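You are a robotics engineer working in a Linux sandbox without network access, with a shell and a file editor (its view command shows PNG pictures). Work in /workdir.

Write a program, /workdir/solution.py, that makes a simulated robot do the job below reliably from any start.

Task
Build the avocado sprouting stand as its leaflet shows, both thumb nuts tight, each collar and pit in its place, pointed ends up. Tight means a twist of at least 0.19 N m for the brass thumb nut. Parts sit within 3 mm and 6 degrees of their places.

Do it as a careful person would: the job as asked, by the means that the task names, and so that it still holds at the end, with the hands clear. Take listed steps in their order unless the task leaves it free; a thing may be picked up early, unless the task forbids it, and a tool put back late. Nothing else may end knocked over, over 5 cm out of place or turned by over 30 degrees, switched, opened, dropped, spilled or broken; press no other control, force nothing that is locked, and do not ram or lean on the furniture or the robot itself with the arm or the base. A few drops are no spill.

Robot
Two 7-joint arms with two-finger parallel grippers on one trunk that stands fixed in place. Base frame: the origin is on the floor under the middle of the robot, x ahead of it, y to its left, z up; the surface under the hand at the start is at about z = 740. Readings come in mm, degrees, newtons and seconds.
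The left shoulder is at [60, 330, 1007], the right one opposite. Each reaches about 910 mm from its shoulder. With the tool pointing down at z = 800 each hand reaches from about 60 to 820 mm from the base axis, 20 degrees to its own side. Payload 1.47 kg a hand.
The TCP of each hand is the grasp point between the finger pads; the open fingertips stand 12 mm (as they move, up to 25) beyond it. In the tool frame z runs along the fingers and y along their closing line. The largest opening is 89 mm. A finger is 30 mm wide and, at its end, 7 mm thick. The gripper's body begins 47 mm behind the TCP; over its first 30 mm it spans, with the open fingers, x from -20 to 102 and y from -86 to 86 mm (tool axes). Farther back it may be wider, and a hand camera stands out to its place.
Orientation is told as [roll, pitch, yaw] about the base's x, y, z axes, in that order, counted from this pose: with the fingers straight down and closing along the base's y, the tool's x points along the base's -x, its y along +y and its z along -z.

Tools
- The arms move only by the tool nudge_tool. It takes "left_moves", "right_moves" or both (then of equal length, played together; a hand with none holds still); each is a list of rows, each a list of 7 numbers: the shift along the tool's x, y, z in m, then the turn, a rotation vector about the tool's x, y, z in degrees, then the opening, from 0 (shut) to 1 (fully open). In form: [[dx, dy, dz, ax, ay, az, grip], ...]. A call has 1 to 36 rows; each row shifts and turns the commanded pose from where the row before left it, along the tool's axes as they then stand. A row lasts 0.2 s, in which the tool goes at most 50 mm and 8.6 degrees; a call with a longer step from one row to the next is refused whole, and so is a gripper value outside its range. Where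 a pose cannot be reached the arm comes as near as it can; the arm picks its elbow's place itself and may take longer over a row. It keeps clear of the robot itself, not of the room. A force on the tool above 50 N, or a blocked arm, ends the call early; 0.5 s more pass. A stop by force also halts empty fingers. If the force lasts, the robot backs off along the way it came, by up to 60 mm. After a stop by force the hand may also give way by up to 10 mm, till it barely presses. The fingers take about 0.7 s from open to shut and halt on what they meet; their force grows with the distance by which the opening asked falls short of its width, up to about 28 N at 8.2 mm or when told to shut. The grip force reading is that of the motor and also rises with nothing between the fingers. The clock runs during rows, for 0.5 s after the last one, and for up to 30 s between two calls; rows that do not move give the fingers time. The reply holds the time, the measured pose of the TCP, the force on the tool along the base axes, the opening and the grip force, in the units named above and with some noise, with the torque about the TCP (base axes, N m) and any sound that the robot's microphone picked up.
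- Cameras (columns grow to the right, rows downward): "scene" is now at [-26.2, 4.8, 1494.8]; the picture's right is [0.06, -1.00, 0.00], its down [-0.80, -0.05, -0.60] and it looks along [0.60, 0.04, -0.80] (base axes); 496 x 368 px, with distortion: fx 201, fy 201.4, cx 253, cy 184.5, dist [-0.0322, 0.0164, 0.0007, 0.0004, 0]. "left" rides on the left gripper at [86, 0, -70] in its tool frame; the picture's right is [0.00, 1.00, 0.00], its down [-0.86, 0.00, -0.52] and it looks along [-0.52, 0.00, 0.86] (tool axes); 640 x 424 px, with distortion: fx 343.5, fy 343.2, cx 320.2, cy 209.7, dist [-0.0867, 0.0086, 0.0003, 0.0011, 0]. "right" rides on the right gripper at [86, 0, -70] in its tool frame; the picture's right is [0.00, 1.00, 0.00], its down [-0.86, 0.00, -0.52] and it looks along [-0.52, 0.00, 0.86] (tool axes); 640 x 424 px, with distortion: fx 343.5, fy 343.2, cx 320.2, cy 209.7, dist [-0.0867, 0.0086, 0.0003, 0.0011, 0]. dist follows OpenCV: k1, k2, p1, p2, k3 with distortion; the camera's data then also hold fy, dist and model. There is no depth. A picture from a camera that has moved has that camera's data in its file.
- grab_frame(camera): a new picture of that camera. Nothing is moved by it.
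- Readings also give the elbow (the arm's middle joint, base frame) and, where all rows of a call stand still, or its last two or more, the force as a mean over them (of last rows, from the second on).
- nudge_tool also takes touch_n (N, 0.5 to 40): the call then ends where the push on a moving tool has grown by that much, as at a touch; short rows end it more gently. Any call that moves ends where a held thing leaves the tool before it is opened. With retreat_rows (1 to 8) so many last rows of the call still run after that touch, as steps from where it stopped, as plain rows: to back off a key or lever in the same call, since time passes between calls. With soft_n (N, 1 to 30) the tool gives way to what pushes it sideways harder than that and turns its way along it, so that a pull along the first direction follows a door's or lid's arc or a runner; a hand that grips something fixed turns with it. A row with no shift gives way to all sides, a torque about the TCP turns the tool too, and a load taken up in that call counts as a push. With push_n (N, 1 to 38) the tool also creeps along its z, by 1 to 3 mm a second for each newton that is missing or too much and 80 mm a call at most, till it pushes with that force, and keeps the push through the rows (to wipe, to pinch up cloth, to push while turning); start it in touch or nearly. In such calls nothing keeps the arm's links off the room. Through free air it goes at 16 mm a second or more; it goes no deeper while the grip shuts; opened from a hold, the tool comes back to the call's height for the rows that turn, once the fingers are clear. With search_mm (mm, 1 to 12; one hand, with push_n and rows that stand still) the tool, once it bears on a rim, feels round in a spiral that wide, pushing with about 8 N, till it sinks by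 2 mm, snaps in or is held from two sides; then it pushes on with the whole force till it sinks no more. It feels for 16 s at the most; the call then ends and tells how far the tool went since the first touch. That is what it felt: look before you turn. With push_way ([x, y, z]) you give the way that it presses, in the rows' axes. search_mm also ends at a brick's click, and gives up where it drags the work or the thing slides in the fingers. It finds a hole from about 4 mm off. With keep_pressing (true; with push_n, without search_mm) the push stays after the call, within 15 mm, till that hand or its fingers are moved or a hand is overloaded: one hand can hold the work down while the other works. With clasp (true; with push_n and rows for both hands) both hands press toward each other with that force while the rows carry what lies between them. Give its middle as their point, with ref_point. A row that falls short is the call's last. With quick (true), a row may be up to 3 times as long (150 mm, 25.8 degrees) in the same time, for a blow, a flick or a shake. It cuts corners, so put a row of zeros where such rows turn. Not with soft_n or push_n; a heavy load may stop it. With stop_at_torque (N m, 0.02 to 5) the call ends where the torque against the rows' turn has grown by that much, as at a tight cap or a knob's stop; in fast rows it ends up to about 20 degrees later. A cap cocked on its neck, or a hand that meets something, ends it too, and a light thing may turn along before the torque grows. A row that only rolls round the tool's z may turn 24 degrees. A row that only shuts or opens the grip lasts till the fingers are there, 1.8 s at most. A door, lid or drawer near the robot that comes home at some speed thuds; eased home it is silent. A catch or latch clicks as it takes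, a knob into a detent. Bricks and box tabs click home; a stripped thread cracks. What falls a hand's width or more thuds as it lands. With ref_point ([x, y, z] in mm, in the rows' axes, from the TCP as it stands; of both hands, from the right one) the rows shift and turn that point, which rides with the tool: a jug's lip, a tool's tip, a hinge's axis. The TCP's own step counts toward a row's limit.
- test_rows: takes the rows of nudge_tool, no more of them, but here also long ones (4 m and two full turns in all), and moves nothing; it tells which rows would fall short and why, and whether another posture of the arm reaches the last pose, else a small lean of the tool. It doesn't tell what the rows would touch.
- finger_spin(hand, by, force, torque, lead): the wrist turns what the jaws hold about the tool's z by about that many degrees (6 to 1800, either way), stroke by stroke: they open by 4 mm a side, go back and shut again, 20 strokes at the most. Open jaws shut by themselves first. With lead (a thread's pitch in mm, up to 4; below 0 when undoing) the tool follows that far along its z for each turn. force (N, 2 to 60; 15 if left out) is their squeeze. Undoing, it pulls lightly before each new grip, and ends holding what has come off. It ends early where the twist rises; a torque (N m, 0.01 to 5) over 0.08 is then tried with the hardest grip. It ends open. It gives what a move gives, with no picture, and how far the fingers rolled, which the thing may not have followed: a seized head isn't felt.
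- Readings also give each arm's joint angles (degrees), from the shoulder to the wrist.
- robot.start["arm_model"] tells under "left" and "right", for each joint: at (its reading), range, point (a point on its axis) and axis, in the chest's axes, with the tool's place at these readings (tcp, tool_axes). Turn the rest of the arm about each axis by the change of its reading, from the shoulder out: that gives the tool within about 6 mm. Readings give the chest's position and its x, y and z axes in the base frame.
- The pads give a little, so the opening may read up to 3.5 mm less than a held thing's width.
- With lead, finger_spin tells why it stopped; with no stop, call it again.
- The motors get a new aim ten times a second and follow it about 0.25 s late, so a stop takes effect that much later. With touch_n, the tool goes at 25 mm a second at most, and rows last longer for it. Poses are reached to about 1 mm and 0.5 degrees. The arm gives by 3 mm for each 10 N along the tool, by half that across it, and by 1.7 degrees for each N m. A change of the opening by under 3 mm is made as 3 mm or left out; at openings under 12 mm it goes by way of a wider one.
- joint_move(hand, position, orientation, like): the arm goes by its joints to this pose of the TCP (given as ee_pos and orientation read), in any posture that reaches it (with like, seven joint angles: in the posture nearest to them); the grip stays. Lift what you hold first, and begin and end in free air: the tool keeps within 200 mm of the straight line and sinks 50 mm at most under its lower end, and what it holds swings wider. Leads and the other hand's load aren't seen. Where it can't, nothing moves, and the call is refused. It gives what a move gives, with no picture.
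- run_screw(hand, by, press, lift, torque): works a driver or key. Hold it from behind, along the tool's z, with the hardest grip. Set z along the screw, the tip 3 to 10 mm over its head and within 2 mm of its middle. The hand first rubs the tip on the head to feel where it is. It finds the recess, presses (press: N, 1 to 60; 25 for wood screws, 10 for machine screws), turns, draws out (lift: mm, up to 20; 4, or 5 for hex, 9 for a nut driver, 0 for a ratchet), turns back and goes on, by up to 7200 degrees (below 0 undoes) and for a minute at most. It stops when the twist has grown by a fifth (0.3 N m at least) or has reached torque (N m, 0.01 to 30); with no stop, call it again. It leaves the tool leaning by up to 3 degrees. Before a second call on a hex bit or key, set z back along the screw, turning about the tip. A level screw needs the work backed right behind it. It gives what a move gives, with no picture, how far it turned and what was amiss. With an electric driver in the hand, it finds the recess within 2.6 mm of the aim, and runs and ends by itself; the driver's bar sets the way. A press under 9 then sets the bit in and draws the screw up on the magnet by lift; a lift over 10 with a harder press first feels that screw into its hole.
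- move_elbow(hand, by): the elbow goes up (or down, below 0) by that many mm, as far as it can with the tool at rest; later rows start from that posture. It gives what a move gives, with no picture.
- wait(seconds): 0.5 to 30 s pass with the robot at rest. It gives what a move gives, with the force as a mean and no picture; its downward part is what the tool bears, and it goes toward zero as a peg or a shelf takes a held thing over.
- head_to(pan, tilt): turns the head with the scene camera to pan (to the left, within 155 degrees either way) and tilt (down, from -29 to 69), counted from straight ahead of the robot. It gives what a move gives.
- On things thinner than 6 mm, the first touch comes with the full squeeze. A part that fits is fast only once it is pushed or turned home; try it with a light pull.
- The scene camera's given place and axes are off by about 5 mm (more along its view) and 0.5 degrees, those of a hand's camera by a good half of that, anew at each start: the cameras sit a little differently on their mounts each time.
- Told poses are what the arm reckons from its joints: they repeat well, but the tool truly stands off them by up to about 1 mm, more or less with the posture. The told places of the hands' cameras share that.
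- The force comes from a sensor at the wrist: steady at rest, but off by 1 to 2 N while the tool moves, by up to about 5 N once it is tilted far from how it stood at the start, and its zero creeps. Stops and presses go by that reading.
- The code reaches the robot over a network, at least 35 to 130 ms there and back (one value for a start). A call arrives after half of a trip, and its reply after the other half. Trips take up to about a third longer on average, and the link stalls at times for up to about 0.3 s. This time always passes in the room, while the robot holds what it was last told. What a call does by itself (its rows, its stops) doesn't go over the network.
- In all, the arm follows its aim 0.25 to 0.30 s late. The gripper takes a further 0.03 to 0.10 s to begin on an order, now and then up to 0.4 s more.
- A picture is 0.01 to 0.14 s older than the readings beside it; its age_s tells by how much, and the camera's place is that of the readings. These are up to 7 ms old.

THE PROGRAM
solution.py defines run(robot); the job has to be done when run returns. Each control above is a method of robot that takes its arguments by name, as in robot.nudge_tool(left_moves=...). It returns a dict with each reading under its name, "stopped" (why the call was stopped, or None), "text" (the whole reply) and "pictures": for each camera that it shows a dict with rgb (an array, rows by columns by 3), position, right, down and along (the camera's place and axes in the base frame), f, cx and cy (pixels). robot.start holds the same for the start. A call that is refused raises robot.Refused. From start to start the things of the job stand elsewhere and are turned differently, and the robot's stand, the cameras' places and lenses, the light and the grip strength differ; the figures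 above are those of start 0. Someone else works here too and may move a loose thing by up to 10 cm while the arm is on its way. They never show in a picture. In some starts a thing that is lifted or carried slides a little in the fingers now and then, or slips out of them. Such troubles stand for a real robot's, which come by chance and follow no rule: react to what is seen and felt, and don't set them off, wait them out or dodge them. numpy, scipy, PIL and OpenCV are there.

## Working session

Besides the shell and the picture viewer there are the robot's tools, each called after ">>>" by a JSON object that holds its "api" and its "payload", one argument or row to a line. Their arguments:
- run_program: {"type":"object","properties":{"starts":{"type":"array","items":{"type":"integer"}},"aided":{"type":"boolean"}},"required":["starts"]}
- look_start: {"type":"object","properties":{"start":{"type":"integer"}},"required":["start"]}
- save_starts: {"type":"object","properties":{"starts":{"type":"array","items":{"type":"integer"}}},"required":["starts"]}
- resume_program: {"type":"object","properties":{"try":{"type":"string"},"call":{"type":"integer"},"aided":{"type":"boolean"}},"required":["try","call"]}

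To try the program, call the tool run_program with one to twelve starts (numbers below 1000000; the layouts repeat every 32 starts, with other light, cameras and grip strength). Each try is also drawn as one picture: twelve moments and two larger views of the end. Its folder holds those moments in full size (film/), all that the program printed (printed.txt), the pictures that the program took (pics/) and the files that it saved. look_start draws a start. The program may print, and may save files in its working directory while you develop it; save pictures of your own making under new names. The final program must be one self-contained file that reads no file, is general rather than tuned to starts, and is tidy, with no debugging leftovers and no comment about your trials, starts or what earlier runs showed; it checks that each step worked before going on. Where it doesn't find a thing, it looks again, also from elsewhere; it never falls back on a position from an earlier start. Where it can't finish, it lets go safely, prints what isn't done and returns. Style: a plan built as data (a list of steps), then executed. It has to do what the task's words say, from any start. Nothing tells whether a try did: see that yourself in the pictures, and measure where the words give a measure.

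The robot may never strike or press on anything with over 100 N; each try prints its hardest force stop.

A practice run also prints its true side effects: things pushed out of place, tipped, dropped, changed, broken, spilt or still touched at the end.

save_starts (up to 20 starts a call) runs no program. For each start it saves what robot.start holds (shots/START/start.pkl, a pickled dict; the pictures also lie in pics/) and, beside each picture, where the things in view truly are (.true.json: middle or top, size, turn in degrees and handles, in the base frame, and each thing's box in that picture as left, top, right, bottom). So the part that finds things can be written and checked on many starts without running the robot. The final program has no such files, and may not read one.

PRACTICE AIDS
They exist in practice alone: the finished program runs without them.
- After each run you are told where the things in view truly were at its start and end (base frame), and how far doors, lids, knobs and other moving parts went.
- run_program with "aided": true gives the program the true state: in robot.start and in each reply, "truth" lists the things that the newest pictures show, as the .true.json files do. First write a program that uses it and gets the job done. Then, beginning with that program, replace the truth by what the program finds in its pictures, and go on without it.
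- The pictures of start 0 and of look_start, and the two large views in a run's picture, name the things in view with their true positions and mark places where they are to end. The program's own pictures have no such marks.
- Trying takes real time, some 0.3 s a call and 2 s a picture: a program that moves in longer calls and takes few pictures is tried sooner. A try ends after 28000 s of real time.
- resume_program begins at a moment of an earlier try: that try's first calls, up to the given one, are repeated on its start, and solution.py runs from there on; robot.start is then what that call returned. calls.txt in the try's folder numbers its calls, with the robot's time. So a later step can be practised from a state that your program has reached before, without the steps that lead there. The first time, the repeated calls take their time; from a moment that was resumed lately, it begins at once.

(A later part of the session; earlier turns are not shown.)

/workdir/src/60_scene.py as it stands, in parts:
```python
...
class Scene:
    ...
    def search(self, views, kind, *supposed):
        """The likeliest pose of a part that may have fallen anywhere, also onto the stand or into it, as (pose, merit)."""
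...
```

>>> {"api": "run_program", "payload": {
  "starts": [255,256,259,260,262,263,266,286]
}}

```text
start 255: the program ran to its end; ended at 976 s after 368 calls; force stops 0; side effects: none; picture: runs/032_start255/film.png
truly, at the start (base frame, mm): sprouting stand base middle [646.0, 190.0, 751.0], turned -90.0 degrees; stand post middle [525.0, 447.0, 791.0], turned -75.0 degrees; stand post middle [539.0, 393.0, 791.0], turned -75.0 degrees; vase rail middle [488.0, 57.0, 761.0], turned 110.0 degrees; glass vase middle [346.0, 472.0, 790.0], turned 60.0 degrees; white pit collar middle [622.0, -160.0, 749.0], turned -43.0 degrees; bare avocado pit middle [741.0, -85.0, 809.0], turned -90.0 degrees; glass vase middle [352.0, 239.0, 790.0], turned 75.0 degrees; teal pit collar middle [649.0, -24.0, 749.0], turned -99.0 degrees; sprouted avocado pit middle [741.0, -145.0, 807.0], turned -90.0 degrees; glass vase middle [725.0, 448.0, 790.0], turned -143.0 degrees; yellow pit collar middle [742.0, 84.0, 749.0], turned -178.0 degrees; leafy avocado pit middle [829.0, -214.0, 755.0], turned 8.0 degrees; bamboo stake middle [741.0, -180.0, 852.0], turned -90.0 degrees; brass thumb nut middle [428.0, 534.0, 748.0], turned -167.0 degrees; brass thumb nut middle [739.0, 320.0, 748.0], turned -93.0 degrees
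truly, at the end (base frame, mm): sprouting stand base middle [646.0, 191.0, 751.0], turned -90.0 degrees; stand post middle [645.0, 61.0, 793.0], turned -93.0 degrees; stand post middle [646.0, 321.0, 793.0], turned -3.0 degrees; vase rail middle [646.0, 191.0, 824.0], turned -90.0 degrees; glass vase middle [645.0, 191.0, 806.0], turned -15.0 degrees; white pit collar middle [647.0, 269.0, 857.0], turned 33.0 degrees; bare avocado pit middle [647.0, 269.0, 874.0], turned -45.0 degrees; glass vase middle [646.0, 269.0, 806.0], turned 30.0 degrees; teal pit collar middle [646.0, 191.0, 857.0], turned 170.0 degrees; sprouted avocado pit middle [646.0, 191.0, 871.0], turned -46.0 degrees; glass vase middle [645.0, 113.0, 806.0], turned 142.0 degrees; yellow pit collar middle [645.0, 113.0, 857.0], turned -178.0 degrees; leafy avocado pit middle [644.0, 114.0, 893.0], turned 100.0 degrees; bamboo stake middle [668.0, 152.0, 846.0], turned -167.0 degrees; brass thumb nut middle [646.0, 321.0, 837.0], turned 149.0 degrees; brass thumb nut middle [645.0, 61.0, 837.0], turned 159.0 degrees
The stand is built.

start 256: the program ran to its end; ended at 1161 s after 445 calls; force stops 0; side effects: none; picture: runs/032_start256/film.png
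truly, at the start (base frame, mm): sprouting stand base middle [648.0, 29.0, 751.0], turned -89.0 degrees; stand post middle [418.0, 202.0, 791.0], turned -118.0 degrees; stand post middle [392.0, 152.0, 791.0], turned -118.0 degrees; vase rail middle [439.0, 26.0, 749.0], turned 175.0 degrees; glass vase middle [650.0, 361.0, 790.0], turned 98.0 degrees; white pit collar middle [588.0, -343.0, 749.0], turned -146.0 degrees; bare avocado pit middle [742.0, -251.0, 809.0], turned -87.0 degrees; glass vase middle [744.0, 45.0, 790.0], turned 136.0 degrees; teal pit collar middle [393.0, -107.0, 749.0], turned -110.0 degrees; sprouted avocado pit middle [746.0, -311.0, 807.0], turned -87.0 degrees; glass vase middle [745.0, 182.0, 790.0], turned 75.0 degrees; yellow pit collar middle [547.0, -160.0, 749.0], turned -99.0 degrees; leafy avocado pit middle [536.0, -249.0, 755.0], turned 111.0 degrees; bamboo stake middle [748.0, -347.0, 852.0], turned -87.0 degrees; brass thumb nut middle [619.0, 464.0, 748.0], turned -163.0 degrees; brass thumb nut middle [724.0, 265.0, 748.0], turned -159.0 degrees
truly, at the end (base frame, mm): sprouting stand base middle [647.0, 30.0, 751.0], turned -89.0 degrees; stand post middle [645.0, 160.0, 793.0], turned 179.0 degrees; stand post middle [650.0, -100.0, 793.0], turned 179.0 degrees; vase rail middle [648.0, 30.0, 824.0], turned -89.0 degrees; glass vase middle [646.0, 108.0, 806.0], turned 40.0 degrees; white pit collar middle [646.0, 108.0, 857.0], turned -117.0 degrees; bare avocado pit middle [646.0, 107.0, 874.0], turned -103.0 degrees; glass vase middle [649.0, -47.0, 806.0], turned 107.0 degrees; teal pit collar middle [648.0, 30.0, 857.0], turned -94.0 degrees; sprouted avocado pit middle [648.0, 30.0, 871.0], turned 5.0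 degrees; glass vase middle [648.0, 31.0, 806.0], turned 41.0 degrees; yellow pit collar middle [649.0, -48.0, 857.0], turned -53.0 degrees; leafy avocado pit middle [650.0, -46.0, 893.0], turned 71.0 degrees; bamboo stake middle [669.0, -8.0, 846.0], turned -23.0 degrees; brass thumb nut middle [645.0, 160.0, 837.0], turned 153.0 degrees; brass thumb nut middle [650.0, -100.0, 837.0], turned 147.0 degrees
truly, parts that move: brown carton left bottom flap turns from 90 (shut) to 0 (open) degrees: 0 at the start, 0 to 0 on the way, 0 at the end; brown carton left wall turns from 90 (shut) to 0 (open) degrees: 2 at the start, 2 to 2 on the way, 2 at the end; brown carton front bottom flap turns from 90 (shut) to 0 (open) degrees: 0 at the start, 0 to 0 on the way, 0 at the end
The stand is built.

start 259: the program ran to its end; ended at 1209 s after 493 calls; force stops 0; side effects: none; picture: runs/032_start259/film.png
truly, at the start (base frame, mm): sprouting stand base middle [646.0, 90.0, 751.0], turned -90.0 degrees; stand post middle [543.0, 379.0, 791.0], turned -90.0 degrees; stand post middle [544.0, 323.0, 791.0], turned -90.0 degrees; vase rail middle [479.0, 47.0, 759.0], turned 103.0 degrees; glass vase middle [676.0, 319.0, 790.0], turned 26.0 degrees; white pit collar middle [610.0, -276.0, 749.0], turned 22.0 degrees; bare avocado pit middle [714.0, -165.0, 809.0], turned -82.0 degrees; glass vase middle [751.0, 291.0, 790.0], turned -86.0 degrees; teal pit collar middle [629.0, -187.0, 749.0], turned 179.0 degrees; sprouted avocado pit middle [723.0, -224.0, 807.0], turned -82.0 degrees; yellow pit collar middle [490.0, -159.0, 749.0], turned -57.0 degrees; leafy avocado pit middle [728.0, 155.0, 764.0], turned 69.0 degrees; bamboo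 stake middle [728.0, -259.0, 852.0], turned -82.0 degrees; brass thumb nut middle [373.0, 402.0, 748.0], turned 57.0 degrees; brass thumb nut middle [351.0, 293.0, 748.0], turned 144.0 degrees; rail rest middle [501.0, 106.0, 749.0], turned -82.0 degrees
truly, at the end (base frame, mm): sprouting stand base middle [646.0, 90.0, 751.0], turned -90.0 degrees; stand post middle [646.0, 221.0, 793.0], turned 179.0 degrees; stand post middle [646.0, -40.0, 793.0], turned -93.0 degrees; vase rail middle [646.0, 91.0, 824.0], turned -90.0 degrees; glass vase middle [646.0, 169.0, 806.0], turned -32.0 degrees; white pit collar middle [647.0, 169.0, 857.0], turned 66.0 degrees; bare avocado pit middle [647.0, 169.0, 874.0], turned 130.0 degrees; glass vase middle [646.0, 91.0, 806.0], turned -126.0 degrees; teal pit collar middle [647.0, 92.0, 857.0], turned -180.0 degrees; sprouted avocado pit middle [647.0, 92.0, 871.0], turned -7.0 degrees; glass vase middle [646.0, 13.0, 806.0], turned -162.0 degrees; yellow pit collar middle [645.0, 13.0, 857.0], turned -57.0 degrees; leafy avocado pit middle [647.0, 13.0, 893.0], turned 41.0 degrees; bamboo stake middle [667.0, 52.0, 846.0], turned -117.0 degrees; brass thumb nut middle [646.0, 221.0, 837.0], turned 15.0 degrees; brass thumb nut middle [646.0, -40.0, 837.0], turned 100.0 degrees
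truly, parts that move: brown carton left bottom flap turns from 90 (shut) to 0 (open) degrees: 0 at the start, 0 to 0 on the way, 0 at the end; brown carton left wall turns from 90 (shut) to 0 (open) degrees: 2 at the start, 2 to 2 on the way, 2 at the end; brown carton front bottom flap turns from 90 (shut) to 0 (open) degrees: 0 at the start, 0 to 0 on the way, 0 at the end
The stand is built.

start 260: the program ran to its end; ended at 1148 s after 424 calls; force stops 0; side effects: none; picture: runs/032_start260/film.png
truly, at the start (base frame, mm): sprouting stand base middle [637.0, 16.0, 751.0], turned -87.0 degrees; stand post middle [459.0, 235.0, 791.0], turned -90.0 degrees; stand post middle [459.0, 179.0, 791.0], turned -90.0 degrees; vase rail middle [461.0, -226.0, 744.0], turned -68.0 degrees; glass vase middle [439.0, 89.0, 790.0], turned -37.0 degrees; white pit collar middle [631.0, -354.0, 749.0], turned -170.0 degrees; bare avocado pit middle [752.0, -255.0, 809.0], turned -82.0 degrees; glass vase middle [621.0, 214.0, 790.0], turned -24.0 degrees; teal pit collar middle [642.0, -202.0, 749.0], turned -55.0 degrees; sprouted avocado pit middle [760.0, -315.0, 807.0], turned -82.0 degrees; glass vase middle [641.0, 369.0, 790.0], turned 147.0 degrees; yellow pit collar middle [541.0, -235.0, 749.0], turned -90.0 degrees; leafy avocado pit middle [789.0, -207.0, 755.0], turned -159.0 degrees; bamboo stake middle [765.0, -350.0, 852.0], turned -82.0 degrees; brass thumb nut middle [713.0, 293.0, 748.0], turned 55.0 degrees; brass thumb nut middle [602.0, 302.0, 748.0], turned -5.0 degrees
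truly, at the end (base frame, mm): sprouting stand base middle [636.0, 15.0, 751.0], turned -88.0 degrees; stand post middle [641.0, -114.0, 793.0], turned 180.0 degrees; stand post middle [631.0, 145.0, 793.0], turned -90.0 degrees; vase rail middle [636.0, 16.0, 824.0], turned -88.0 degrees; glass vase middle [633.0, 94.0, 806.0], turned -65.0 degrees; white pit collar middle [634.0, 94.0, 857.0], turned -138.0 degrees; bare avocado pit middle [634.0, 94.0, 874.0], turned 10.0 degrees; glass vase middle [639.0, -62.0, 806.0], turned -68.0 degrees; teal pit collar middle [636.0, 16.0, 857.0], turned -53.0 degrees; sprouted avocado pit middle [636.0, 16.0, 871.0], turned -6.0 degrees; glass vase middle [636.0, 15.0, 806.0], turned 120.0 degrees; yellow pit collar middle [639.0, -62.0, 857.0], turned -57.0 degrees; leafy avocado pit middle [639.0, -60.0, 893.0], turned 86.0 degrees; bamboo stake middle [658.0, -23.0, 846.0], turned -21.0 degrees; brass thumb nut middle [631.0, 145.0, 837.0], turned 11.0 degrees; brass thumb nut middle [641.0, -114.0, 837.0], turned 27.0 degrees
truly, parts that move: brown carton left bottom flap turns from 90 (shut) to 0 (open) degrees: 0 at the start, 0 to 0 on the way, 0 at the end
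The stand is built.

start 262: the program ran to its end; ended at 1014 s after 403 calls; force stops 0; side effects: none; picture: runs/032_start262/film.png
truly, at the start (base frame, mm): sprouting stand base middle [642.0, -5.0, 751.0], turned -91.0 degrees; stand post middle [495.0, 268.0, 791.0], turned -110.0 degrees; stand post middle [476.0, 215.0, 791.0], turned -110.0 degrees; vase rail middle [398.0, 145.0, 744.0], turned -92.0 degrees; glass vase middle [624.0, 212.0, 790.0], turned 31.0 degrees; white pit collar middle [518.0, -229.0, 749.0], turned 59.0 degrees; bare avocado pit middle [740.0, -288.0, 809.0], turned -85.0 degrees; glass vase middle [691.0, 385.0, 790.0], turned -43.0 degrees; teal pit collar middle [644.0, -243.0, 749.0], turned -33.0 degrees; sprouted avocado pit middle [744.0, -347.0, 807.0], turned -85.0 degrees; glass vase middle [735.0, 105.0, 790.0], turned 158.0 degrees; yellow pit collar middle [501.0, -363.0, 749.0], turned 158.0 degrees; leafy avocado pit middle [724.0, -91.0, 757.0], turned -165.0 degrees; bamboo stake middle [747.0, -383.0, 852.0], turned -85.0 degrees; brass thumb nut middle [781.0, 253.0, 748.0], turned 91.0 degrees; brass thumb nut middle [509.0, 395.0, 748.0], turned -96.0 degrees
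truly, at the end (base frame, mm): sprouting stand base middle [641.0, -6.0, 751.0], turned -91.0 degrees; stand post middle [643.0, 124.0, 793.0], turned 177.0 degrees; stand post middle [639.0, -136.0, 793.0], turned 176.0 degrees; vase rail middle [641.0, -5.0, 824.0], turned -91.0 degrees; glass vase middle [642.0, 72.0, 806.0], turned -14.0 degrees; white pit collar middle [642.0, 72.0, 857.0], turned 74.0 degrees; bare avocado pit middle [643.0, 72.0, 874.0], turned -130.0 degrees; glass vase middle [641.0, -6.0, 806.0], turned -89.0 degrees; teal pit collar middle [642.0, -5.0, 857.0], turned -18.0 degrees; sprouted avocado pit middle [642.0, -5.0, 871.0], turned 4.0 degrees; glass vase middle [640.0, -84.0, 806.0], turned 112.0 degrees; yellow pit collar middle [640.0, -84.0, 857.0], turned -157.0 degrees; leafy avocado pit middle [639.0, -83.0, 893.0], turned 113.0 degrees; bamboo stake middle [661.0, -45.0, 846.0], turned -26.0 degrees; brass thumb nut middle [639.0, -136.0, 837.0], turned -4.0 degrees; brass thumb nut middle [643.0, 124.0, 837.0], turned -141.0 degrees
truly, parts that move: brown carton left bottom flap turns from 90 (shut) to 0 (open) degrees: 0 at the start, 0 to 0 on the way, 0 at the end
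The stand is built.

start 263: the program ran to its end; ended at 1235 s after 471 calls; force stops 0; side effects: none; picture: runs/032_start263/film.png
truly, at the start (base frame, mm): sprouting stand base middle [630.0, -124.0, 751.0], turned -90.0 degrees; stand post middle [483.0, 153.0, 791.0], turned -61.0 degrees; stand post middle [511.0, 104.0, 791.0], turned -61.0 degrees; vase rail middle [439.0, -265.0, 759.0], turned -76.0 degrees; glass vase middle [721.0, -132.0, 790.0], turned -54.0 degrees; white pit collar middle [526.0, -456.0, 749.0], turned 1.0 degrees; bare avocado pit middle [715.0, -392.0, 809.0], turned -100.0 degrees; glass vase middle [632.0, 194.0, 790.0], turned -179.0 degrees; teal pit collar middle [411.0, -205.0, 749.0], turned 172.0 degrees; sprouted avocado pit middle [706.0, -451.0, 807.0], turned -100.0 degrees; glass vase middle [680.0, 72.0, 790.0], turned -4.0 degrees; yellow pit collar middle [565.0, -335.0, 749.0], turned 145.0 degrees; leafy avocado pit middle [788.0, -446.0, 755.0], turned 10.0 degrees; bamboo stake middle [700.0, -486.0, 852.0], turned -100.0 degrees; brass thumb nut middle [589.0, 307.0, 748.0], turned -73.0 degrees; brass thumb nut middle [483.0, 262.0, 748.0], turned -96.0 degrees
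truly, at the end (base frame, mm): sprouting stand base middle [630.0, -125.0, 751.0], turned -89.0 degrees; stand post middle [631.0, -255.0, 793.0], turned -92.0 degrees; stand post middle [629.0, 6.0, 793.0], turned -2.0 degrees; vase rail middle [630.0, -125.0, 824.0], turned -89.0 degrees; glass vase middle [630.0, -125.0, 806.0], turned -38.0 degrees; white pit collar middle [630.0, -46.0, 857.0], turned 62.0 degrees; bare avocado pit middle [630.0, -46.0, 874.0], turned -99.0 degrees; glass vase middle [629.0, -46.0, 806.0], turned 137.0 degrees; teal pit collar middle [630.0, -124.0, 857.0], turned -157.0 degrees; sprouted avocado pit middle [630.0, -124.0, 871.0], turned -10.0 degrees; glass vase middle [631.0, -203.0, 806.0], turned 27.0 degrees; yellow pit collar middle [631.0, -203.0, 857.0], turned -169.0 degrees; leafy avocado pit middle [723.0, -472.0, 751.0], turned 100.0 degrees; bamboo stake middle [664.0, -467.0, 852.0], turned -99.0 degrees; brass thumb nut middle [631.0, -255.0, 837.0], turned -178.0 degrees; brass thumb nut middle [629.0, 6.0, 837.0], turned -125.0 degrees
Stopped because no hand can get at the part. Not done: the leafy pit, the stake, the last check.

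start 266: the program ran to its end; ended at 1192 s after 451 calls; force stops 0; side effects: none; picture: runs/032_start266/film.png
truly, at the start (base frame, mm): sprouting stand base middle [646.0, 40.0, 751.0], turned -90.0 degrees; stand post middle [455.0, 294.0, 791.0], turned -95.0 degrees; stand post middle [450.0, 238.0, 791.0], turned -95.0 degrees; vase rail middle [431.0, -124.0, 762.0], turned -179.0 degrees; glass vase middle [738.0, 81.0, 790.0], turned -119.0 degrees; white pit collar middle [530.0, -267.0, 749.0], turned 147.0 degrees; bare avocado pit middle [732.0, -213.0, 809.0], turned -88.0 degrees; glass vase middle [440.0, 72.0, 790.0], turned -29.0 degrees; teal pit collar middle [867.0, -312.0, 749.0], turned 82.0 degrees; sprouted avocado pit middle [734.0, -273.0, 807.0], turned -88.0 degrees; glass vase middle [627.0, 274.0, 790.0], turned 154.0 degrees; yellow pit collar middle [405.0, -114.0, 749.0], turned 41.0 degrees; leafy avocado pit middle [938.0, -174.0, 761.0], turned -53.0 degrees; bamboo stake middle [736.0, -309.0, 852.0], turned -88.0 degrees; brass thumb nut middle [704.0, 366.0, 748.0], turned -102.0 degrees; brass thumb nut middle [349.0, 380.0, 748.0], turned -51.0 degrees
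truly, at the end (base frame, mm): sprouting stand base middle [646.0, 40.0, 751.0], turned -90.0 degrees; stand post middle [645.0, 170.0, 793.0], turned -92.0 degrees; stand post middle [646.0, -90.0, 793.0], turned -2.0 degrees; vase rail middle [646.0, 40.0, 824.0], turned -90.0 degrees; glass vase middle [645.0, -38.0, 806.0], turned -163.0 degrees; white pit collar middle [646.0, 118.0, 857.0], turned 162.0 degrees; bare avocado pit middle [732.0, -213.0, 809.0], turned -88.0 degrees; glass vase middle [645.0, 119.0, 806.0], turned -64.0 degrees; teal pit collar middle [918.0, -329.0, 749.0], turned 82.0 degrees; sprouted avocado pit middle [734.0, -273.0, 807.0], turned -88.0 degrees; glass vase middle [645.0, 40.0, 806.0], turned 108.0 degrees; yellow pit collar middle [405.0, -113.0, 749.0], turned 41.0 degrees; leafy avocado pit middle [938.0, -174.0, 761.0], turned -53.0 degrees; bamboo stake middle [736.0, -309.0, 852.0], turned -88.0 degrees; brass thumb nut middle [646.0, -90.0, 837.0], turned 144.0 degrees; brass thumb nut middle [645.0, 170.0, 837.0], turned -90.0 degrees
truly, parts that move: brown carton left bottom flap turns from 90 (shut) to 0 (open) degrees: 0 at the start, 0 to 0 on the way, 0 at the end
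Stopped because no hand can get at the part. Not done: the teal collar, the yellow collar, the bare pit, the sprouted pit, the leafy pit, the stake, the last check.

start 286: the program ran to its end; ended at 1221 s after 485 calls; force stops 0; side effects: none; picture: runs/032_start286/film.png
truly, at the start (base frame, mm): sprouting stand base middle [716.0, 125.0, 751.0], turned -97.0 degrees; stand post middle [406.0, 289.0, 791.0], turned -78.0 degrees; stand post middle [418.0, 234.0, 791.0], turned -78.0 degrees; vase rail middle [432.0, -111.0, 754.0], turned -101.0 degrees; glass vase middle [514.0, 434.0, 790.0], turned 16.0 degrees; white pit collar middle [848.0, -221.0, 749.0], turned -119.0 degrees; bare avocado pit middle [748.0, -202.0, 809.0], turned -88.0 degrees; glass vase middle [589.0, 469.0, 790.0], turned 89.0 degrees; teal pit collar middle [496.0, -264.0, 749.0], turned 6.0 degrees; sprouted avocado pit middle [750.0, -262.0, 807.0], turned -88.0 degrees; glass vase middle [700.0, 331.0, 790.0], turned -164.0 degrees; yellow pit collar middle [562.0, -169.0, 749.0], turned 81.0 degrees; leafy avocado pit middle [637.0, -85.0, 755.0], turned 168.0 degrees; bamboo stake middle [751.0, -297.0, 852.0], turned -88.0 degrees; brass thumb nut middle [589.0, 182.0, 748.0], turned 1.0 degrees; brass thumb nut middle [620.0, 346.0, 748.0], turned 25.0 degrees
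truly, at the end (base frame, mm): sprouting stand base middle [658.0, 159.0, 751.0], turned -96.0 degrees; stand post middle [643.0, 30.0, 797.0], turned -99.0 degrees; stand post middle [672.0, 288.0, 794.0], turned 81.0 degrees; vase rail middle [658.0, 160.0, 827.0], turned -96.0 degrees; glass vase middle [667.0, 237.0, 806.0], turned -62.0 degrees; white pit collar middle [667.0, 237.0, 857.0], turned -94.0 degrees; bare avocado pit middle [667.0, 237.0, 874.0], turned 11.0 degrees; glass vase middle [658.0, 159.0, 806.0], turned 40.0 degrees; teal pit collar middle [659.0, 159.0, 857.0], turned 16.0 degrees; sprouted avocado pit middle [659.0, 159.0, 871.0], turned 136.0 degrees; glass vase middle [650.0, 82.0, 806.0], turned 69.0 degrees; yellow pit collar middle [650.0, 81.0, 857.0], turned 60.0 degrees; leafy avocado pit middle [652.0, 82.0, 893.0], turned 63.0 degrees; bamboo stake middle [674.0, 118.0, 846.0], turned -172.0 degrees; brass thumb nut middle [643.0, 31.0, 841.0], turned -32.0 degrees; brass thumb nut middle [672.0, 289.0, 838.0], turned -65.0 degrees
truly, parts that move: brown carton left bottom flap turns from 90 (shut) to 0 (open) degrees: 0 at the start, 0 to 0 on the way, 0 at the end; brown carton left wall turns from 90 (shut) to 0 (open) degrees: 2 at the start, 2 to 2 on the way, 2 at the end; brown carton front bottom flap turns from 90 (shut) to 0 (open) degrees: 0 at the start, 0 to 0 on the way, 0 at the end
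The stand is built.
```

```bash
cd /workdir; awk '/^STEP 0/,/^STEP 5/' runs/032_start286/log.txt | grep -v "study\|hold p" | cut -c1-190 | head -150
```

```text
STEP 0 the post at the NEW end t87.5 cpu 15
  MOVE BASE [715.6 125.6 740. ] left final=False to [656.7 159.6 740. ] cost 28 [83.  0.  0.] c3 [83.  0.  0.] c2
  #44 t108 l nudge_ n33  p[712.7 105.3 813.4] a[83.2  0.1  0.1] F[ 0.   0.5 -0.3] w88.8  q[ 16  56   6  59  -5  66 -76]
    meas BASE p[17] ag0.99 at[715.8 125.2 740. ] d[-0.  -0.2  0. ] r[-0. -0.  0.]
  #46 t110 l nudge_ n1  p[713.2 104.9 796.2] a[83.2  0.1  0.1] F[-0.2  0.1 -0.1] w88.8  
  #47 t112 l nudge_ n1 {'touch_n': 6} p[713.8 105.3 756.4] a[83.2  0.1  0.1] F[-0.3  0.1 -0.1] w88.8  
    meas BASE p[18] ag0.75 at[715.5 125.5 740.1] d[-0.2 -0.1  0. ] r[-0.   0.  -0.2]
  #49 t113 l nudge_ n2  p[713.4 105.4 757. ] a[83.2  0.1  0.2] F[-1.1  0.5  1.2] w84.0  
  #50 t117 l nudge_ n17 {'touch_n': 15} p[654.2 140.  756.3] a[83.1  0.2 -0.1] F[ 0.5 -1.  -0.1] w84.0  q[ 15  45   4  88  -3  47 -77]
  #51 t118 l nudge_ n2  p[654.2 139.9 757.3] a[83.1  0.2 -0.1] F[-0.1  0.5 -0.5] w88.8  
  #52 t120 l nudge_ n3  p[654.3 139.8 812. ] a[83.1  0.2 -0.2] F[-0.1  0.3 -0.2] w88.8  
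    meas BASE p[19] ag0.99 at[656.6 159.4 740.1] d[-0.  -0.2  0. ] r[ 0. -0.  0.]
  #54 t125 l nudge_ n23  p[ 338.8  469.8 1070.3] a[-160.    15.1    0.2] F[-0.1  1.3 -1.1] w88.8  q[-18 -46  -7 142  -4  69  -3]
  #55 t131 r nudge_ n27  p[639.6 -80.5 833.6] a[-56.6  -0.   -0.1] F[ 0.6 -0.1  0.6] w88.8  q[  29   39   -8   84    6   57 -104]
  #57 t135 r nudge_ n15  p[638.9 -80.9 834. ] a[-156.6   -0.4   -0. ] F[0.2 0.2 0.1] w88.8  q[ 44  42 -28  83  21  60 -12]
  #59 t138 r nudge_ n15  p[639.4 -80.9 835.3] a[103.4  -0.    0.1] F[ 0.2 -0.1  0.1] w88.8  q[ 54  48 -44  82  35  64  81]
EXAMINED leafy True [ 627.4 -123.1  758.6] [ 0.2  1.  -0.1] 
  NO MOVE
STEP 0 the post at the NEW end t138.5 cpu 19
  MOVE POST [418.1 234.5 744.7] left final=True to [672.4 288.5 747. ] cost 10 [103.  -0.  -0.] c1 [-97.  -0.   0.] c8
  #61 t146 r nudge_ n18  p[ 411.7 -330.4 1046.2] a[-179.8   31.2    0. ] F[ 0.4 -0.1  0.1] w88.8  q[ 60 -71 -39 151 -58  72  45]
  #62 t148 r joint_ n0  p[ 413.4 -329.9 1046.2] a[179.8  30.9   0.2] F[-0.2 -0.1  0.4] w88.8  
  #63 t150 r nudge_ n5  p[ 339.2 -471.  1069.8] a[160.2  15.2  -0.4] F[ 0.1 -0.2  0. ] w88.8  
  #64 t155 l nudge_ n20  p[418.  235.  871.7] a[103.   -0.2   0.1] F[-0.2  0.5 -0.2] w42.4  q[ 17 -11  -2 145  -1  46 -62]
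  #66 t156 l nudge_ n1  p[417.9 234.5 857.7] a[102.5  -0.2  -0. ] F[-0.1  0.6 -0.5] w42.4  
  #67 t158 l nudge_ n1 {'touch_n': 6} p[417.9 234.5 817.5] a[102.5  -0.2   0.1] F[-0.2  0.6 -0.3] w42.4  
  #69 t159 l nudge_ n2  p[418.  234.5 817.7] a[102.5  -0.2  -0. ] F[-0.1  0.7 -0.3] w19.9  
  #71 t161 l nudge_ n3  p[417.1 234.5 843.3] a[102.5  -0.2   0.1] F[-0.2  0.3 -0.8] w19.9  
  #72 t166 l nudge_ n25  p[672.9 287.9 846.1] a[-97.1  -0.3   0.1] F[-0.4  0.5 -0.2] w19.9  q[ 14  35 -12  88   9  57  82]
    meas BASE p[26] ag0.97 at[656.4 159.7 740.1] d[-0.2  0.3 -0. ] r[ 0. -0.  0.]
    home [672.1 288.6 822.1]
  #74 t168 l nudge_ n2  p[671.7 288.6 840.6] a[-97.1  -0.3   0.1] F[ 0.   0.2 -0.3] w19.9  
  #75 t171 l nudge_ n13 {'touch_n': 10} p[672.4 288.7 822.2] a[-96.6  -0.2   0.1] F[-2.9  0.7  8.5] w19.9  q[ 14  37 -12  90   9  54  82]
LOWER POST True pecks 0 [0.4 0.1 0. ] tilt 0.1
  #76 t173 l nudge_ n2  p[672.3 288.7 822.2] a[-96.6  -0.3   0.1] F[ 0.   0.3 -0.5] w42.0  
  #77 t174 l nudge_ n3  p[671.7 288.5 871.5] a[-96.6  -0.3   0.1] F[ 0.   0.6 -0.2] w42.0  
    meas BASE p[27] ag0.98 at[656.4 160.1 740.1] d[-0.   0.3 -0. ] r[ 0. -0.  0.]
SITS POST True 1 [ 0.2  0.1 -0. ] tilt 0.0 [-0.  0.] 
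STEP 1 the post at the IN LEAF end t174.1 cpu 21
  MOVE POST [406.3 289.5 744.7] left final=True to [640.8  31.  747.1] cost 1 [-168.    0.   -0.] c0 [173.   0.   0.] c1
  #79 t178 l nudge_ n12  p[406.2 289.7 872.7] a[-168.1    0.1   -0. ] F[-0.1  0.4 -0.4] w42.0  q[ 16 -16  -9 149  -4  46  21]
  #81 t178 l nudge_ n1  p[406.6 289.4 858.1] a[-167.9   -0.1    0. ] F[-0.1  0.5 -0.5] w42.0  
  #82 t181 l nudge_ n1 {'touch_n': 6} p[405.9 289.8 817.7] a[-167.4   -0.1   -0. ] F[-0.1  0.1 -0.1] w42.0  
  #84 t182 l nudge_ n2  p[405.7 289.8 817.4] a[-167.4   -0.1   -0. ] F[ 0.   0.  -0.1] w19.9  
  #86 t184 l nudge_ n3  p[405.6 289.8 843.8] a[-167.5   -0.1   -0. ] F[-0.2  0.3 -0.8] w19.9  
  #87 t187 l nudge_ n12  p[640.5  30.2 845.1] a[173.1   0.2   0.1] F[-0.1  0.4 -0.7] w19.9  q[26 43  2 75 -1 62 21]
    meas BASE p[31] ag0.90 at[656.3 159.4 740.1] d[-0.1 -0.6 -0. ] r[-0.  -0.   0.1]
    home [640.5  30.4 819.8]
  #89 t188 l nudge_ n2  p[640.3  29.6 839. ] a[173.1  -0.4  -0.2] F[ 0.2  0.3 -0.6] w19.9  
  #90 t192 l nudge_ n13 {'touch_n': 10} p[640.3  30.  820.1] a[173.3  -0.1  -0. ] F[-0.1  0.7 -0.2] w19.9 STOP row 13: touch q[26 45  2 76 -1 59 21]
LOWER POST True pecks 0 [-0.2 -0.4  0.2] tilt 0.0
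  #91 t193 l nudge_ n2  p[640.3  30.  820.1] a[173.3  -0.1  -0. ] F[ 0.   0.7 -0.2] w42.0  
  #92 t194 l nudge_ n3  p[640.8  30.5 875.3] a[173.3  -0.1   0.1] F[ 0.2  0.2 -0.3] w42.0  
    meas BASE p[32] ag0.84 at[656.4 159.3 740.1] d[ 0.1 -0.1 -0. ] r[-0.  -0.  -0.1]
SITS POST True 1 [-0.2 -0.  -0. ] tilt 0.0 [ 0. -0.] 
STEP 2 the rail t194.1 cpu 22
  MOVE RAIL [ 433.5 -111.2  749.8] left final=True to [656.4 159.3 820.1] cost 7 [ 79.   0. -18.] c5 [83.  0. -0.] c2
  #94 t198 l nudge_ n14  p[ 425.7 -109.2  825.5] a[ 78.8   0.1 -17.6] F[-0.6  0.6 -1.2] w82.0  q[ 39  24  14 115 -33  32 -23]
  #96 t199 l nudge_ n1  p[ 426.1 -109.7  810.4] a[ 78.7   0.1 -17.6] F[-0.6  0.8 -1. ] w82.0  
  #97 t201 l nudge_ n1 {'touch_n': 6} p[ 426.1 -109.7  770.9] a[ 78.7   0.1 -17.6] F[-0.5  0.9 -1. ] w82.0  
  #99 t203 l nudge_ n2  p[ 425.5 -109.6  771. ] a[ 79.    0.3 -18. ] F[-0.6  1.4  0.3] w60.0  
  #101 t204 l nudge_ n1  p[ 425.8 -109.6  780.3] a[ 79.    0.2 -17.9] F[-0.6  1.  -2. ] w60.0  
  #102 t207 l nudge_ n11  p[580.1 158.3 886.9] a[83.2  0.2 -0.1] F[ 0.1  0.  -0.9] w60.0  q[  8  20  12 106  -5  55 -76]
    meas BASE p[36] ag1.00 at[656.6 159.7 740.1] d[ 0.2  0.4 -0. ] r[-0.   0.  -0.1]
    home [656.5 159.5 842.8]
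  #104 t209 l nudge_ n6  p[656.9 160.2 866.1] a[83.3  0.1 -0.3] F[-0.1  0.6 -0.8] w60.0  
  #105 t212 l nudge_ n15 {'touch_n': 3} p[656.6 159.9 843.1] a[82.8  0.3 -0.2] F[-0.1  0.7  0.1] w60.0 STOP row 15: touch q[  8  36  10  87  -7  57 -77]
LOWER RAIL True pecks 0 [0.1 0.4 0.3] tilt 0.3
  #106 t214 l nudge_ n2  p[656.6 159.9 843.2] a[82.8  0.3 -0.2] F[ 0.   0.5 -0.4] w82.3  
  #107 t215 l nudge_ n3  p[656.3 159.9 897.5] a[82.8  0.3 -0.1] F[-0.5  0.3 -0.7] w82.3  
    meas STAND p[37] ag0.78 at[656.9 159.9 740.1] d[0.4 0.2 0. ] r[-0.   0.  -0.3]
SITS RAIL True 1 [0.  0.1 0. ] tilt 0.0 [0. 0.] 
STEP 3 the thumb nut at the NEW end t214.8 cpu 23
  MOVE NUT [620.1 347.2 739.9] left final=True to [673.6 288.9 829.1] cost 36 [-45.   0.  -0.] c31 [-127.   -0.    0.] c6
  #109 t223 l nudge_ n32  p[619.2 347.6 822.9] a[-44.8   0.2  -0.2] F[ 0.1  0.4 -0.6] w46.4  q[ 22  30 -27 105  17  50 122]
  #111 t224 l nudge_ n1  p[620.1 346.7 809.8] a[-44.8   0.2  -0.1] F[ 0.2  0.5 -0.3] w46.4  
  #112 t226 l nudge_ n1 {'touch_n': 6} p[619.9 347.2 768.2] a[-45.   -0.    0.1] F[-0.3  0.3  0. ] w46.4  
  #114 t228 l nudge_ n2  p[619.8 347.3 769.2] a[-45.1   0.    0.1] F[-0.2  0.5  0.3] w23.6  
  #116 t228 l nudge_ n1  p[619.7 346.9 778.4] a[-45.    0.1   0.1] F[ 0.1  0.6 -0.7] w23.6  
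  #117 t232 l nudge_ n15  p[673.9 289.6 884.5] a[-127.3    0.1   -0.1] F[-0.1  0.6 -0.8] w23.6  q[ 13  33 -12  86   7  62  52]
    meas STAND p[41] ag0.73 at[656.1 160.  740.1] d[-0.9  0.1 -0. ] r[-0.   0.   0.2]
    home [672.8 289.7 864.3]
  #119 t233 l nudge_ n2  p[673.1 289.3 874. ] a[-127.2    0.1    0. ] F[ 0.   0.3 -0.4] w23.6  
  #120 t236 l nudge_ n8 {'touch_n': 4} p[672.9 289.1 864. ] a[-127.1    0.1    0. ] F[0.3 0.4 0.1] w23.6 STOP row 8: touch q[ 13  34 -12  88   8  59  52]
LOWER NUT True pecks 0 [ 0.2 -0.5 -0.3] tilt 0.1
  #121 t300 l finger n0 {'by': 1800, 'force': 25, 'torque': 0.24, 'lead': 1.0} p[671.7 289.3 861. ] a[ 2.6 -0.5 -0.4] F[-0.1  0.1 -0.1] w36.8  
time_s: 300.4 | left_ee_pos: [672.5, 289.3, 862.1] | left_orientation: [-0.4, -0.5, 2.6] | left_ft_force: [-0.1, 0.1, -0.1] | left_mean force: [-0.06, -0.01, -0.12] | left_moment: [-0.02, -0
       fingers rolled: 1130.0 | strokes: 7 M [-0.02, -0.02, 0.02]
  #122 t360 l finger n0 {'by': 1800, 'force': 25, 'torque': 0.24, 'lead': 1.0} p[671.1 289.  858.3] a[ 2.7 -0.6 -1. ] F[-0.6  0.5  0.1] w36.0  
       fingers rolled: 900.0 | strokes: 6 M [-0.08, -0.1, 0.02]
  #123 t384 l finger n0 {'by': 1800, 'force': 15, 'torque': 0.24, 'lead': 1.0} p[671.  289.2 858.2] a[67.5  0.5 -0.6] F[0.1 0.5 0.1] w35.5 STOP the twist at the wrist rose to the torque aske
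       fingers rolled: 146.0 | strokes: 3 | stopped: the twist at the wrist rose to the torque asked for M [-0.08, -0.01, 0.02]
  #124 t385 l nudge_ n2  p[671.  289.2 858.2] a[67.5  0.5 -0.6] F[0.1 0.4 0.2] w49.6  
  #125 t386 l nudge_ n3  p[670.3 289.4 912.7] a[67.5  0.5 -0.6] F[-0.1  0.4 -0.3] w49.6  
  #126 t391 l nudge_ n20  p[670.8 289.1 912.7] a[-138.1   -0.3    0.8] F[-0.2  0.6  0.3] w49.6  q[ 7 30 -5 85  4 65 44]
    meas STAND p[42] ag0.70 at[657.1 160.  740.1] d[ 1.  0. -0.] r[-0.   0.   0.7]
SITS NUT True 1 [-0.4 -0.5  0. ] tilt 0.0 [0. 0.] 
STEP 4 the thumb nut at the IN LEAF end t391.0 cpu 25
  MOVE NUT [588.3 183.5 739.7] left final=True to [642.5  30.9 829.1] cost 37 [180.  -0.  -0.] c32 [159.   0.   0.] c5
  #128 t394 l nudge_ n9  p[588.  183.4 823. ] a[180.    0.1   0. ] F[ 0.   0.4 -0.3] w45.6  q[ 12  25   4 109  -2  46  17]
  #130 t395 l nudge_ n1  p[587.7 183.2 808.6] a[-180.     0.2   -0. ] F[-0.3 -0.1  0.3] w45.6  
  #131 t397 l nudge_ n1 {'touch_n': 6} p[588.  183.  768.2] a[-180.     0.2   -0. ] F[0.  0.7 0.1] w45.6  
  #133 t399 l nudge_ n2  p[587.8 182.9 768.1] a[180.   -0.1   0. ] F[-0.1  0.3  0.3] w24.0  
  #135 t400 l nudge_ n1  p[587.7 183.  778.1] a[-180.    -0.1    0. ] F[-0.2  0.3 -0.2] w24.0  
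  #136 t402 l nudge_ n7  p[643.6  30.7 883. ] a[158.5  -0.2   0.2] F[-0.2  0.2 -0.6] w23.6  
    meas STAND p[46] ag0.81 at[657.  159.7 740.1] d[-0.1 -0.3  0. ] r[-0.   0.   0.1]
    home [642.9  30.4 863.5]
  #138 t403 l nudge_ n2  p[642.5  30.5 873.7] a[158.6   0.1   0.1] F[-0.1  0.4  0.1] w23.6  
  #139 t405 l nudge_ n8 {'touch_n': 4} p[642.8  30.3 863.1] a[158.6   0.    0.1] F[-0.2  0.3  0.5] w23.6 STOP row 7: touch q[21 43  9 73 -7 65  9]
LOWER NUT True pecks 0 [-0.  -0.1 -0.4] tilt 0.1
  #140 t470 l finger n0 {'by': 1800, 'force': 25, 'torque': 0.24, 'lead': 1.0} p[641.3  30.7 859.2] a[-21.7  -0.   -0.1] F[-0.4  0.   0. ] w36.8  
       fingers rolled: 1080.0 | strokes: 7 M [-0.02, -0.08, 0.04]
  #141 t530 l finger n0 {'by': 1800, 'force': 25, 'torque': 0.24, 'lead': 1.0} p[640.5  30.5 855.8] a[-21.9  -0.7   0. ] F[-0.3  0.2  0. ] w35.5  
       fingers rolled: 900.0 | strokes: 6 M [-0.04, -0.07, 0.03]
  #142 t561 l finger n0 {'by': 1800, 'force': 15, 'torque': 0.24, 'lead': 1.0} p[640.   30.4 854.8] a[131.8   0.6  -0.3] F[-0.5  0.3  0.1] w35.5 STOP the twist at the wrist rose to the torqu
       fingers rolled: 183.0 | strokes: 4 | stopped: the twist at the wrist rose to the torque asked for M [-0.04, -0.1, 0.03]
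  #143 t562 l nudge_ n2  p[640.   30.4 854.8] a[131.7   0.6  -0.3] F[-0.4  0.5  0.4] w49.6  
  #144 t563 l nudge_ n3  p[639.7  31.2 909.7] a[131.8   0.6  -0.3] F[-0.3  0.2  0.1] w49.6  
  #145 t565 l nudge_ n4  p[640.5  30.9 909.7] a[158.8   0.6  -0.2] F[-0.3  0.3 -0.2] w49.6  
    meas STAND p[47] ag0.79 at[656.6 159.7 740.1] d[-0.4  0.  -0. ] r[-0.   0.  -0.4]
SITS NUT True 1 [-1.1  0.1  0. ] tilt 0.0 [-0. -0.] 
STEP 5 the vase at NEW t564.6 cpu 26
```

```bash
cd /workdir && awk '/^STEP 5/,0' runs/032_start286/log.txt | grep -E "STEP|TROUBLE|LOWER|POISE|SITS|MOVE|tip|EXAM" | cut -c1-190 | head -90; echo; awk '/^STEP 5/,0' runs/032_start286/log.txt | python -c "
import sys,re
for l in sys.stdin:
    m=re.search(r'F\[(.*?)\]',l)
    if m:
        f=[float(x) for x in m.group(1).split()]
        if max(map(abs,f))>3: print(l.rstrip()[:170])"
```

```text
STEP 5 the vase at NEW t564.6 cpu 26
  MOVE VASE [514.  433.9 740.3] left final=True to [665.7 237.2 756. ] cost 2 [-165.   -0.   -0.] c0 [113.   0.   0.] c2
LOWER VASE True pecks 0 [0.6 0.  1.2] tilt 0.1
SITS VASE True 1 [-0.2  0.6  0. ] tilt 0.0 [-0. -0.] 
STEP 6 the vase at SPROUTED t592.1 cpu 28
  MOVE VASE [588.9 469.3 740.4] left final=True to [656.9 159.7 756.1] cost 2 [-165.   -0.   -0.] c0 [143.   0.   0.] c1
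LOWER VASE True pecks 0 [ 1.1 -0.2 -1.6] tilt 0.2
SITS VASE True 1 [-0.7  0.2  0. ] tilt 0.0 [ 0. -0.] 
STEP 7 the vase at IN LEAF t618.9 cpu 29
  MOVE VASE [699.4 331.3 740.4] left final=True to [647.8  82.2 756.1] cost 4 [-120.    0.    0.] c2 [113.   0.   0.] c2
LOWER VASE True pecks 0 [-0.1  0.3  0. ] tilt 0.3
SITS VASE True 1 [0.2 0.6 0. ] tilt 0.0 [ 0. -0.] 
STEP 8 the white collar t648.1 cpu 30
  MOVE white [ 847.9 -220.2  740.4] right final=False to [360.   0. 740.] cost 71 [-165.   20.   -0.] c47 [-135.   20.    0.] c3
LOWER white True pecks 0 [ 0.2 -0.9 10.3] tilt 0.2
  MOVE white [360.2  -0.9 740. ] left final=True to [666.8 237.  848. ] cost 1 [135.   0.   0.] c0 [128.   0.   0.] c1
LOWER white True pecks 0 [-0.2  0.4  0.1] tilt 0.2
SITS white True 1 [0.  0.2 0. ] tilt 0.0 [ 0. -0.] 
STEP 9 the teal collar t703.0 cpu 34
  MOVE teal [ 496.3 -263.8  740.7] left final=True to [656.9 159.9 848.1] cost 4 [120.  10.  -0.] c3 [128.  10.   0.] c2
LOWER teal True pecks 0 [ 0.5 -0.3  0.4] tilt 0.1
SITS teal True 1 [ 0.2 -0.3  0. ] tilt 0.0 [-0. -0.] 
STEP 10 the yellow collar t724.8 cpu 35
  MOVE yellow [ 561.6 -169.3  740.3] left final=True to [647.9  82.4 848.1] cost 3 [150.  10.  -0.] c2 [128.  10.   0.] c2
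LOWER yellow True pecks 0 [ 0.3 -0.4 -0. ] tilt 0.2
SITS yellow True 1 [0.3 0.1 0. ] tilt 0.0 [ 0. -0.] 
STEP 11 the bare pit t746.0 cpu 37
  MOVE bare [ 747.5 -201.   788. ] right final=True to [666.5 237.4 852.5] cost 47 [120.  40.  -0.] c15 [-142.   40.   -0.] c31
POISE True [0.1, -0.21, 2.11] lean [-0.1 -0.1] seat [667.1 236.9 852.5] nominal [ 0.4 -0.4]
SITS bare True 2 [ 1.  -0.8  0.5] tilt 2.3 [-1.5  1.7] 
STEP 12 the sprouted pit t799.0 cpu 39
  MOVE sprouted [ 749.7 -261.   788. ] right final=True to [656.4 159.7 852.6] cost 42 [120.  20.  -0.] c20 [-142.   20.   -0.] c22
POISE True [-0.24, 1.42, 4.98] lean [ 0.1 -0.4] seat [658.  159.4 852.5] nominal [ 0.8 -0.8]
SITS sprouted False 2 [2.6 2.  0.5] tilt 9.5 [-6.7 -6.7] 
TROUBLE the part does not sit right
EXAMINED sprouted True [659.  161.4 853.2] [-0.1 -0.1  1. ] 
  MOVE sprouted [659.  161.4 853.2] left final=True to [656.4 159.3 852.6] cost 28 [53.  1. -2.] c15 [173.  10.   0.] c13
POISE True [0.14, -0.01, 0.92] lean [ 0.3 -0.3] seat [657.  159.6 852.5] nominal [ 0.3 -0.4]
SITS sprouted True 2 [1.  0.1 0.3] tilt 1.1 [-0.6 -0.9] 
STEP 13 the leafy pit t909.9 cpu 46
  MOVE leafy [ 627.4 -123.1  758.6] right final=False to [ 463.  -160.   757.5] cost 80 [-103.    6.   -0.] c2 [-180.   10.    0.] c1
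LOWER leafy True pecks 0 [ 0.7 -0.2 10.5] tilt 0.2
EXAMINED leafy True [ 465.4 -160.3  759.1] [ 1.   0.  -0.1] 
  MOVE leafy [ 465.4 -160.3  759.1] right final=True to [647.1  81.9 852.6] cost 65 [-180.  -34.   -0.] c15 [-167.   60.    0.] c49
TROUBLE the part has shifted
  MOVE leafy [ 447.9 -158.6  755.7] right final=True to [647.1  81.9 852.6] cost 70 [-179.  -24.   -0.] c9 [-167.   70.    0.] c62
TROUBLE the part has shifted
  MOVE leafy [ 465.5 -160.3  759.2] right final=True to [647.1  81.9 852.6] cost 66 [-180.  -34.   -0.] c17 [-167.   60.    0.] c49
POISE True [-0.2, 0.06, 0.81] lean [ 0.1 -0.2] seat [648.5  82.1 852.5] nominal [ 1.2 -0.4]
SITS leafy True 2 [ 0.1  0.9 -0.3] tilt 3.3 [ 2.8 -1.8] 
STEP 14 the stake t1018.6 cpu 65
  MOVE STAKE [ 751.6 -297.2  752. ] right final=True to [672.3 118.  746.1] cost 119 [-180.   60.    0.] c25 [173.  60.   0.] c33
    tip p122 [-0.7  0.3 -0. ] from hole [-1.3  0.4  9.5]
TROUBLE the part slipped out of the fingers
EXAMINED STAKE False [ 751.6 -296.8  752. ] [0. 0. 1.] 
EXAMINED STAKE True [660.8 122.5 761.7] [ 0.2 -0.   1. ] 
  MOVE STAKE [660.8 122.5 761.7] left final=True to [672.6 118.3 746.1] cost 22 [130.  22.   7.] c10 [83. 30.  0.] c12
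    tip p140 [1.  4.4 0. ] from hole [-0.4  4.6 11.4]
LOWER STAKE True pecks 0 [ 0.1 -0.9 -1.7] tilt 0.1
SITS STAKE True 1 [-0.9 -1.6 -0. ] tilt 0.0 [-0. -0.] 
SITS bare True 2 [ 0.7 -2.   0.3] tilt 2.5 [-1.4  2.1] 
SITS sprouted True 2 [ 0.9 -1.1  0.3] tilt 0.7 [-0.5 -0.5] 
SITS leafy True 2 [-0.4 -1.1 -0. ] tilt 3.3 [ 3.  -1.5] 

  #271 t772 r nudge_ n3  p[664.5 234.7 894.6] a[-142.1   40.    -0.1] F[-0.7 -0.5  3.2] w34.8
  #294 t826 r nudge_ n3  p[660.9 163.1 894.6] a[-141.9   24.    -0.2] F[-1.2 -0.2  3.9] w34.8
  #295 t827 r nudge_ n3  p[660.8 163.1 894.5] a[-141.8   24.1   -0.3] F[-1.  -0.4  5.9] w34.8
  #371 t979 r nudge_ n2  p[ 505.  -160.3  769.1] a[-179.5  -34.4    0. ] F[-0.1 -1.4  3.8] w34.8
```

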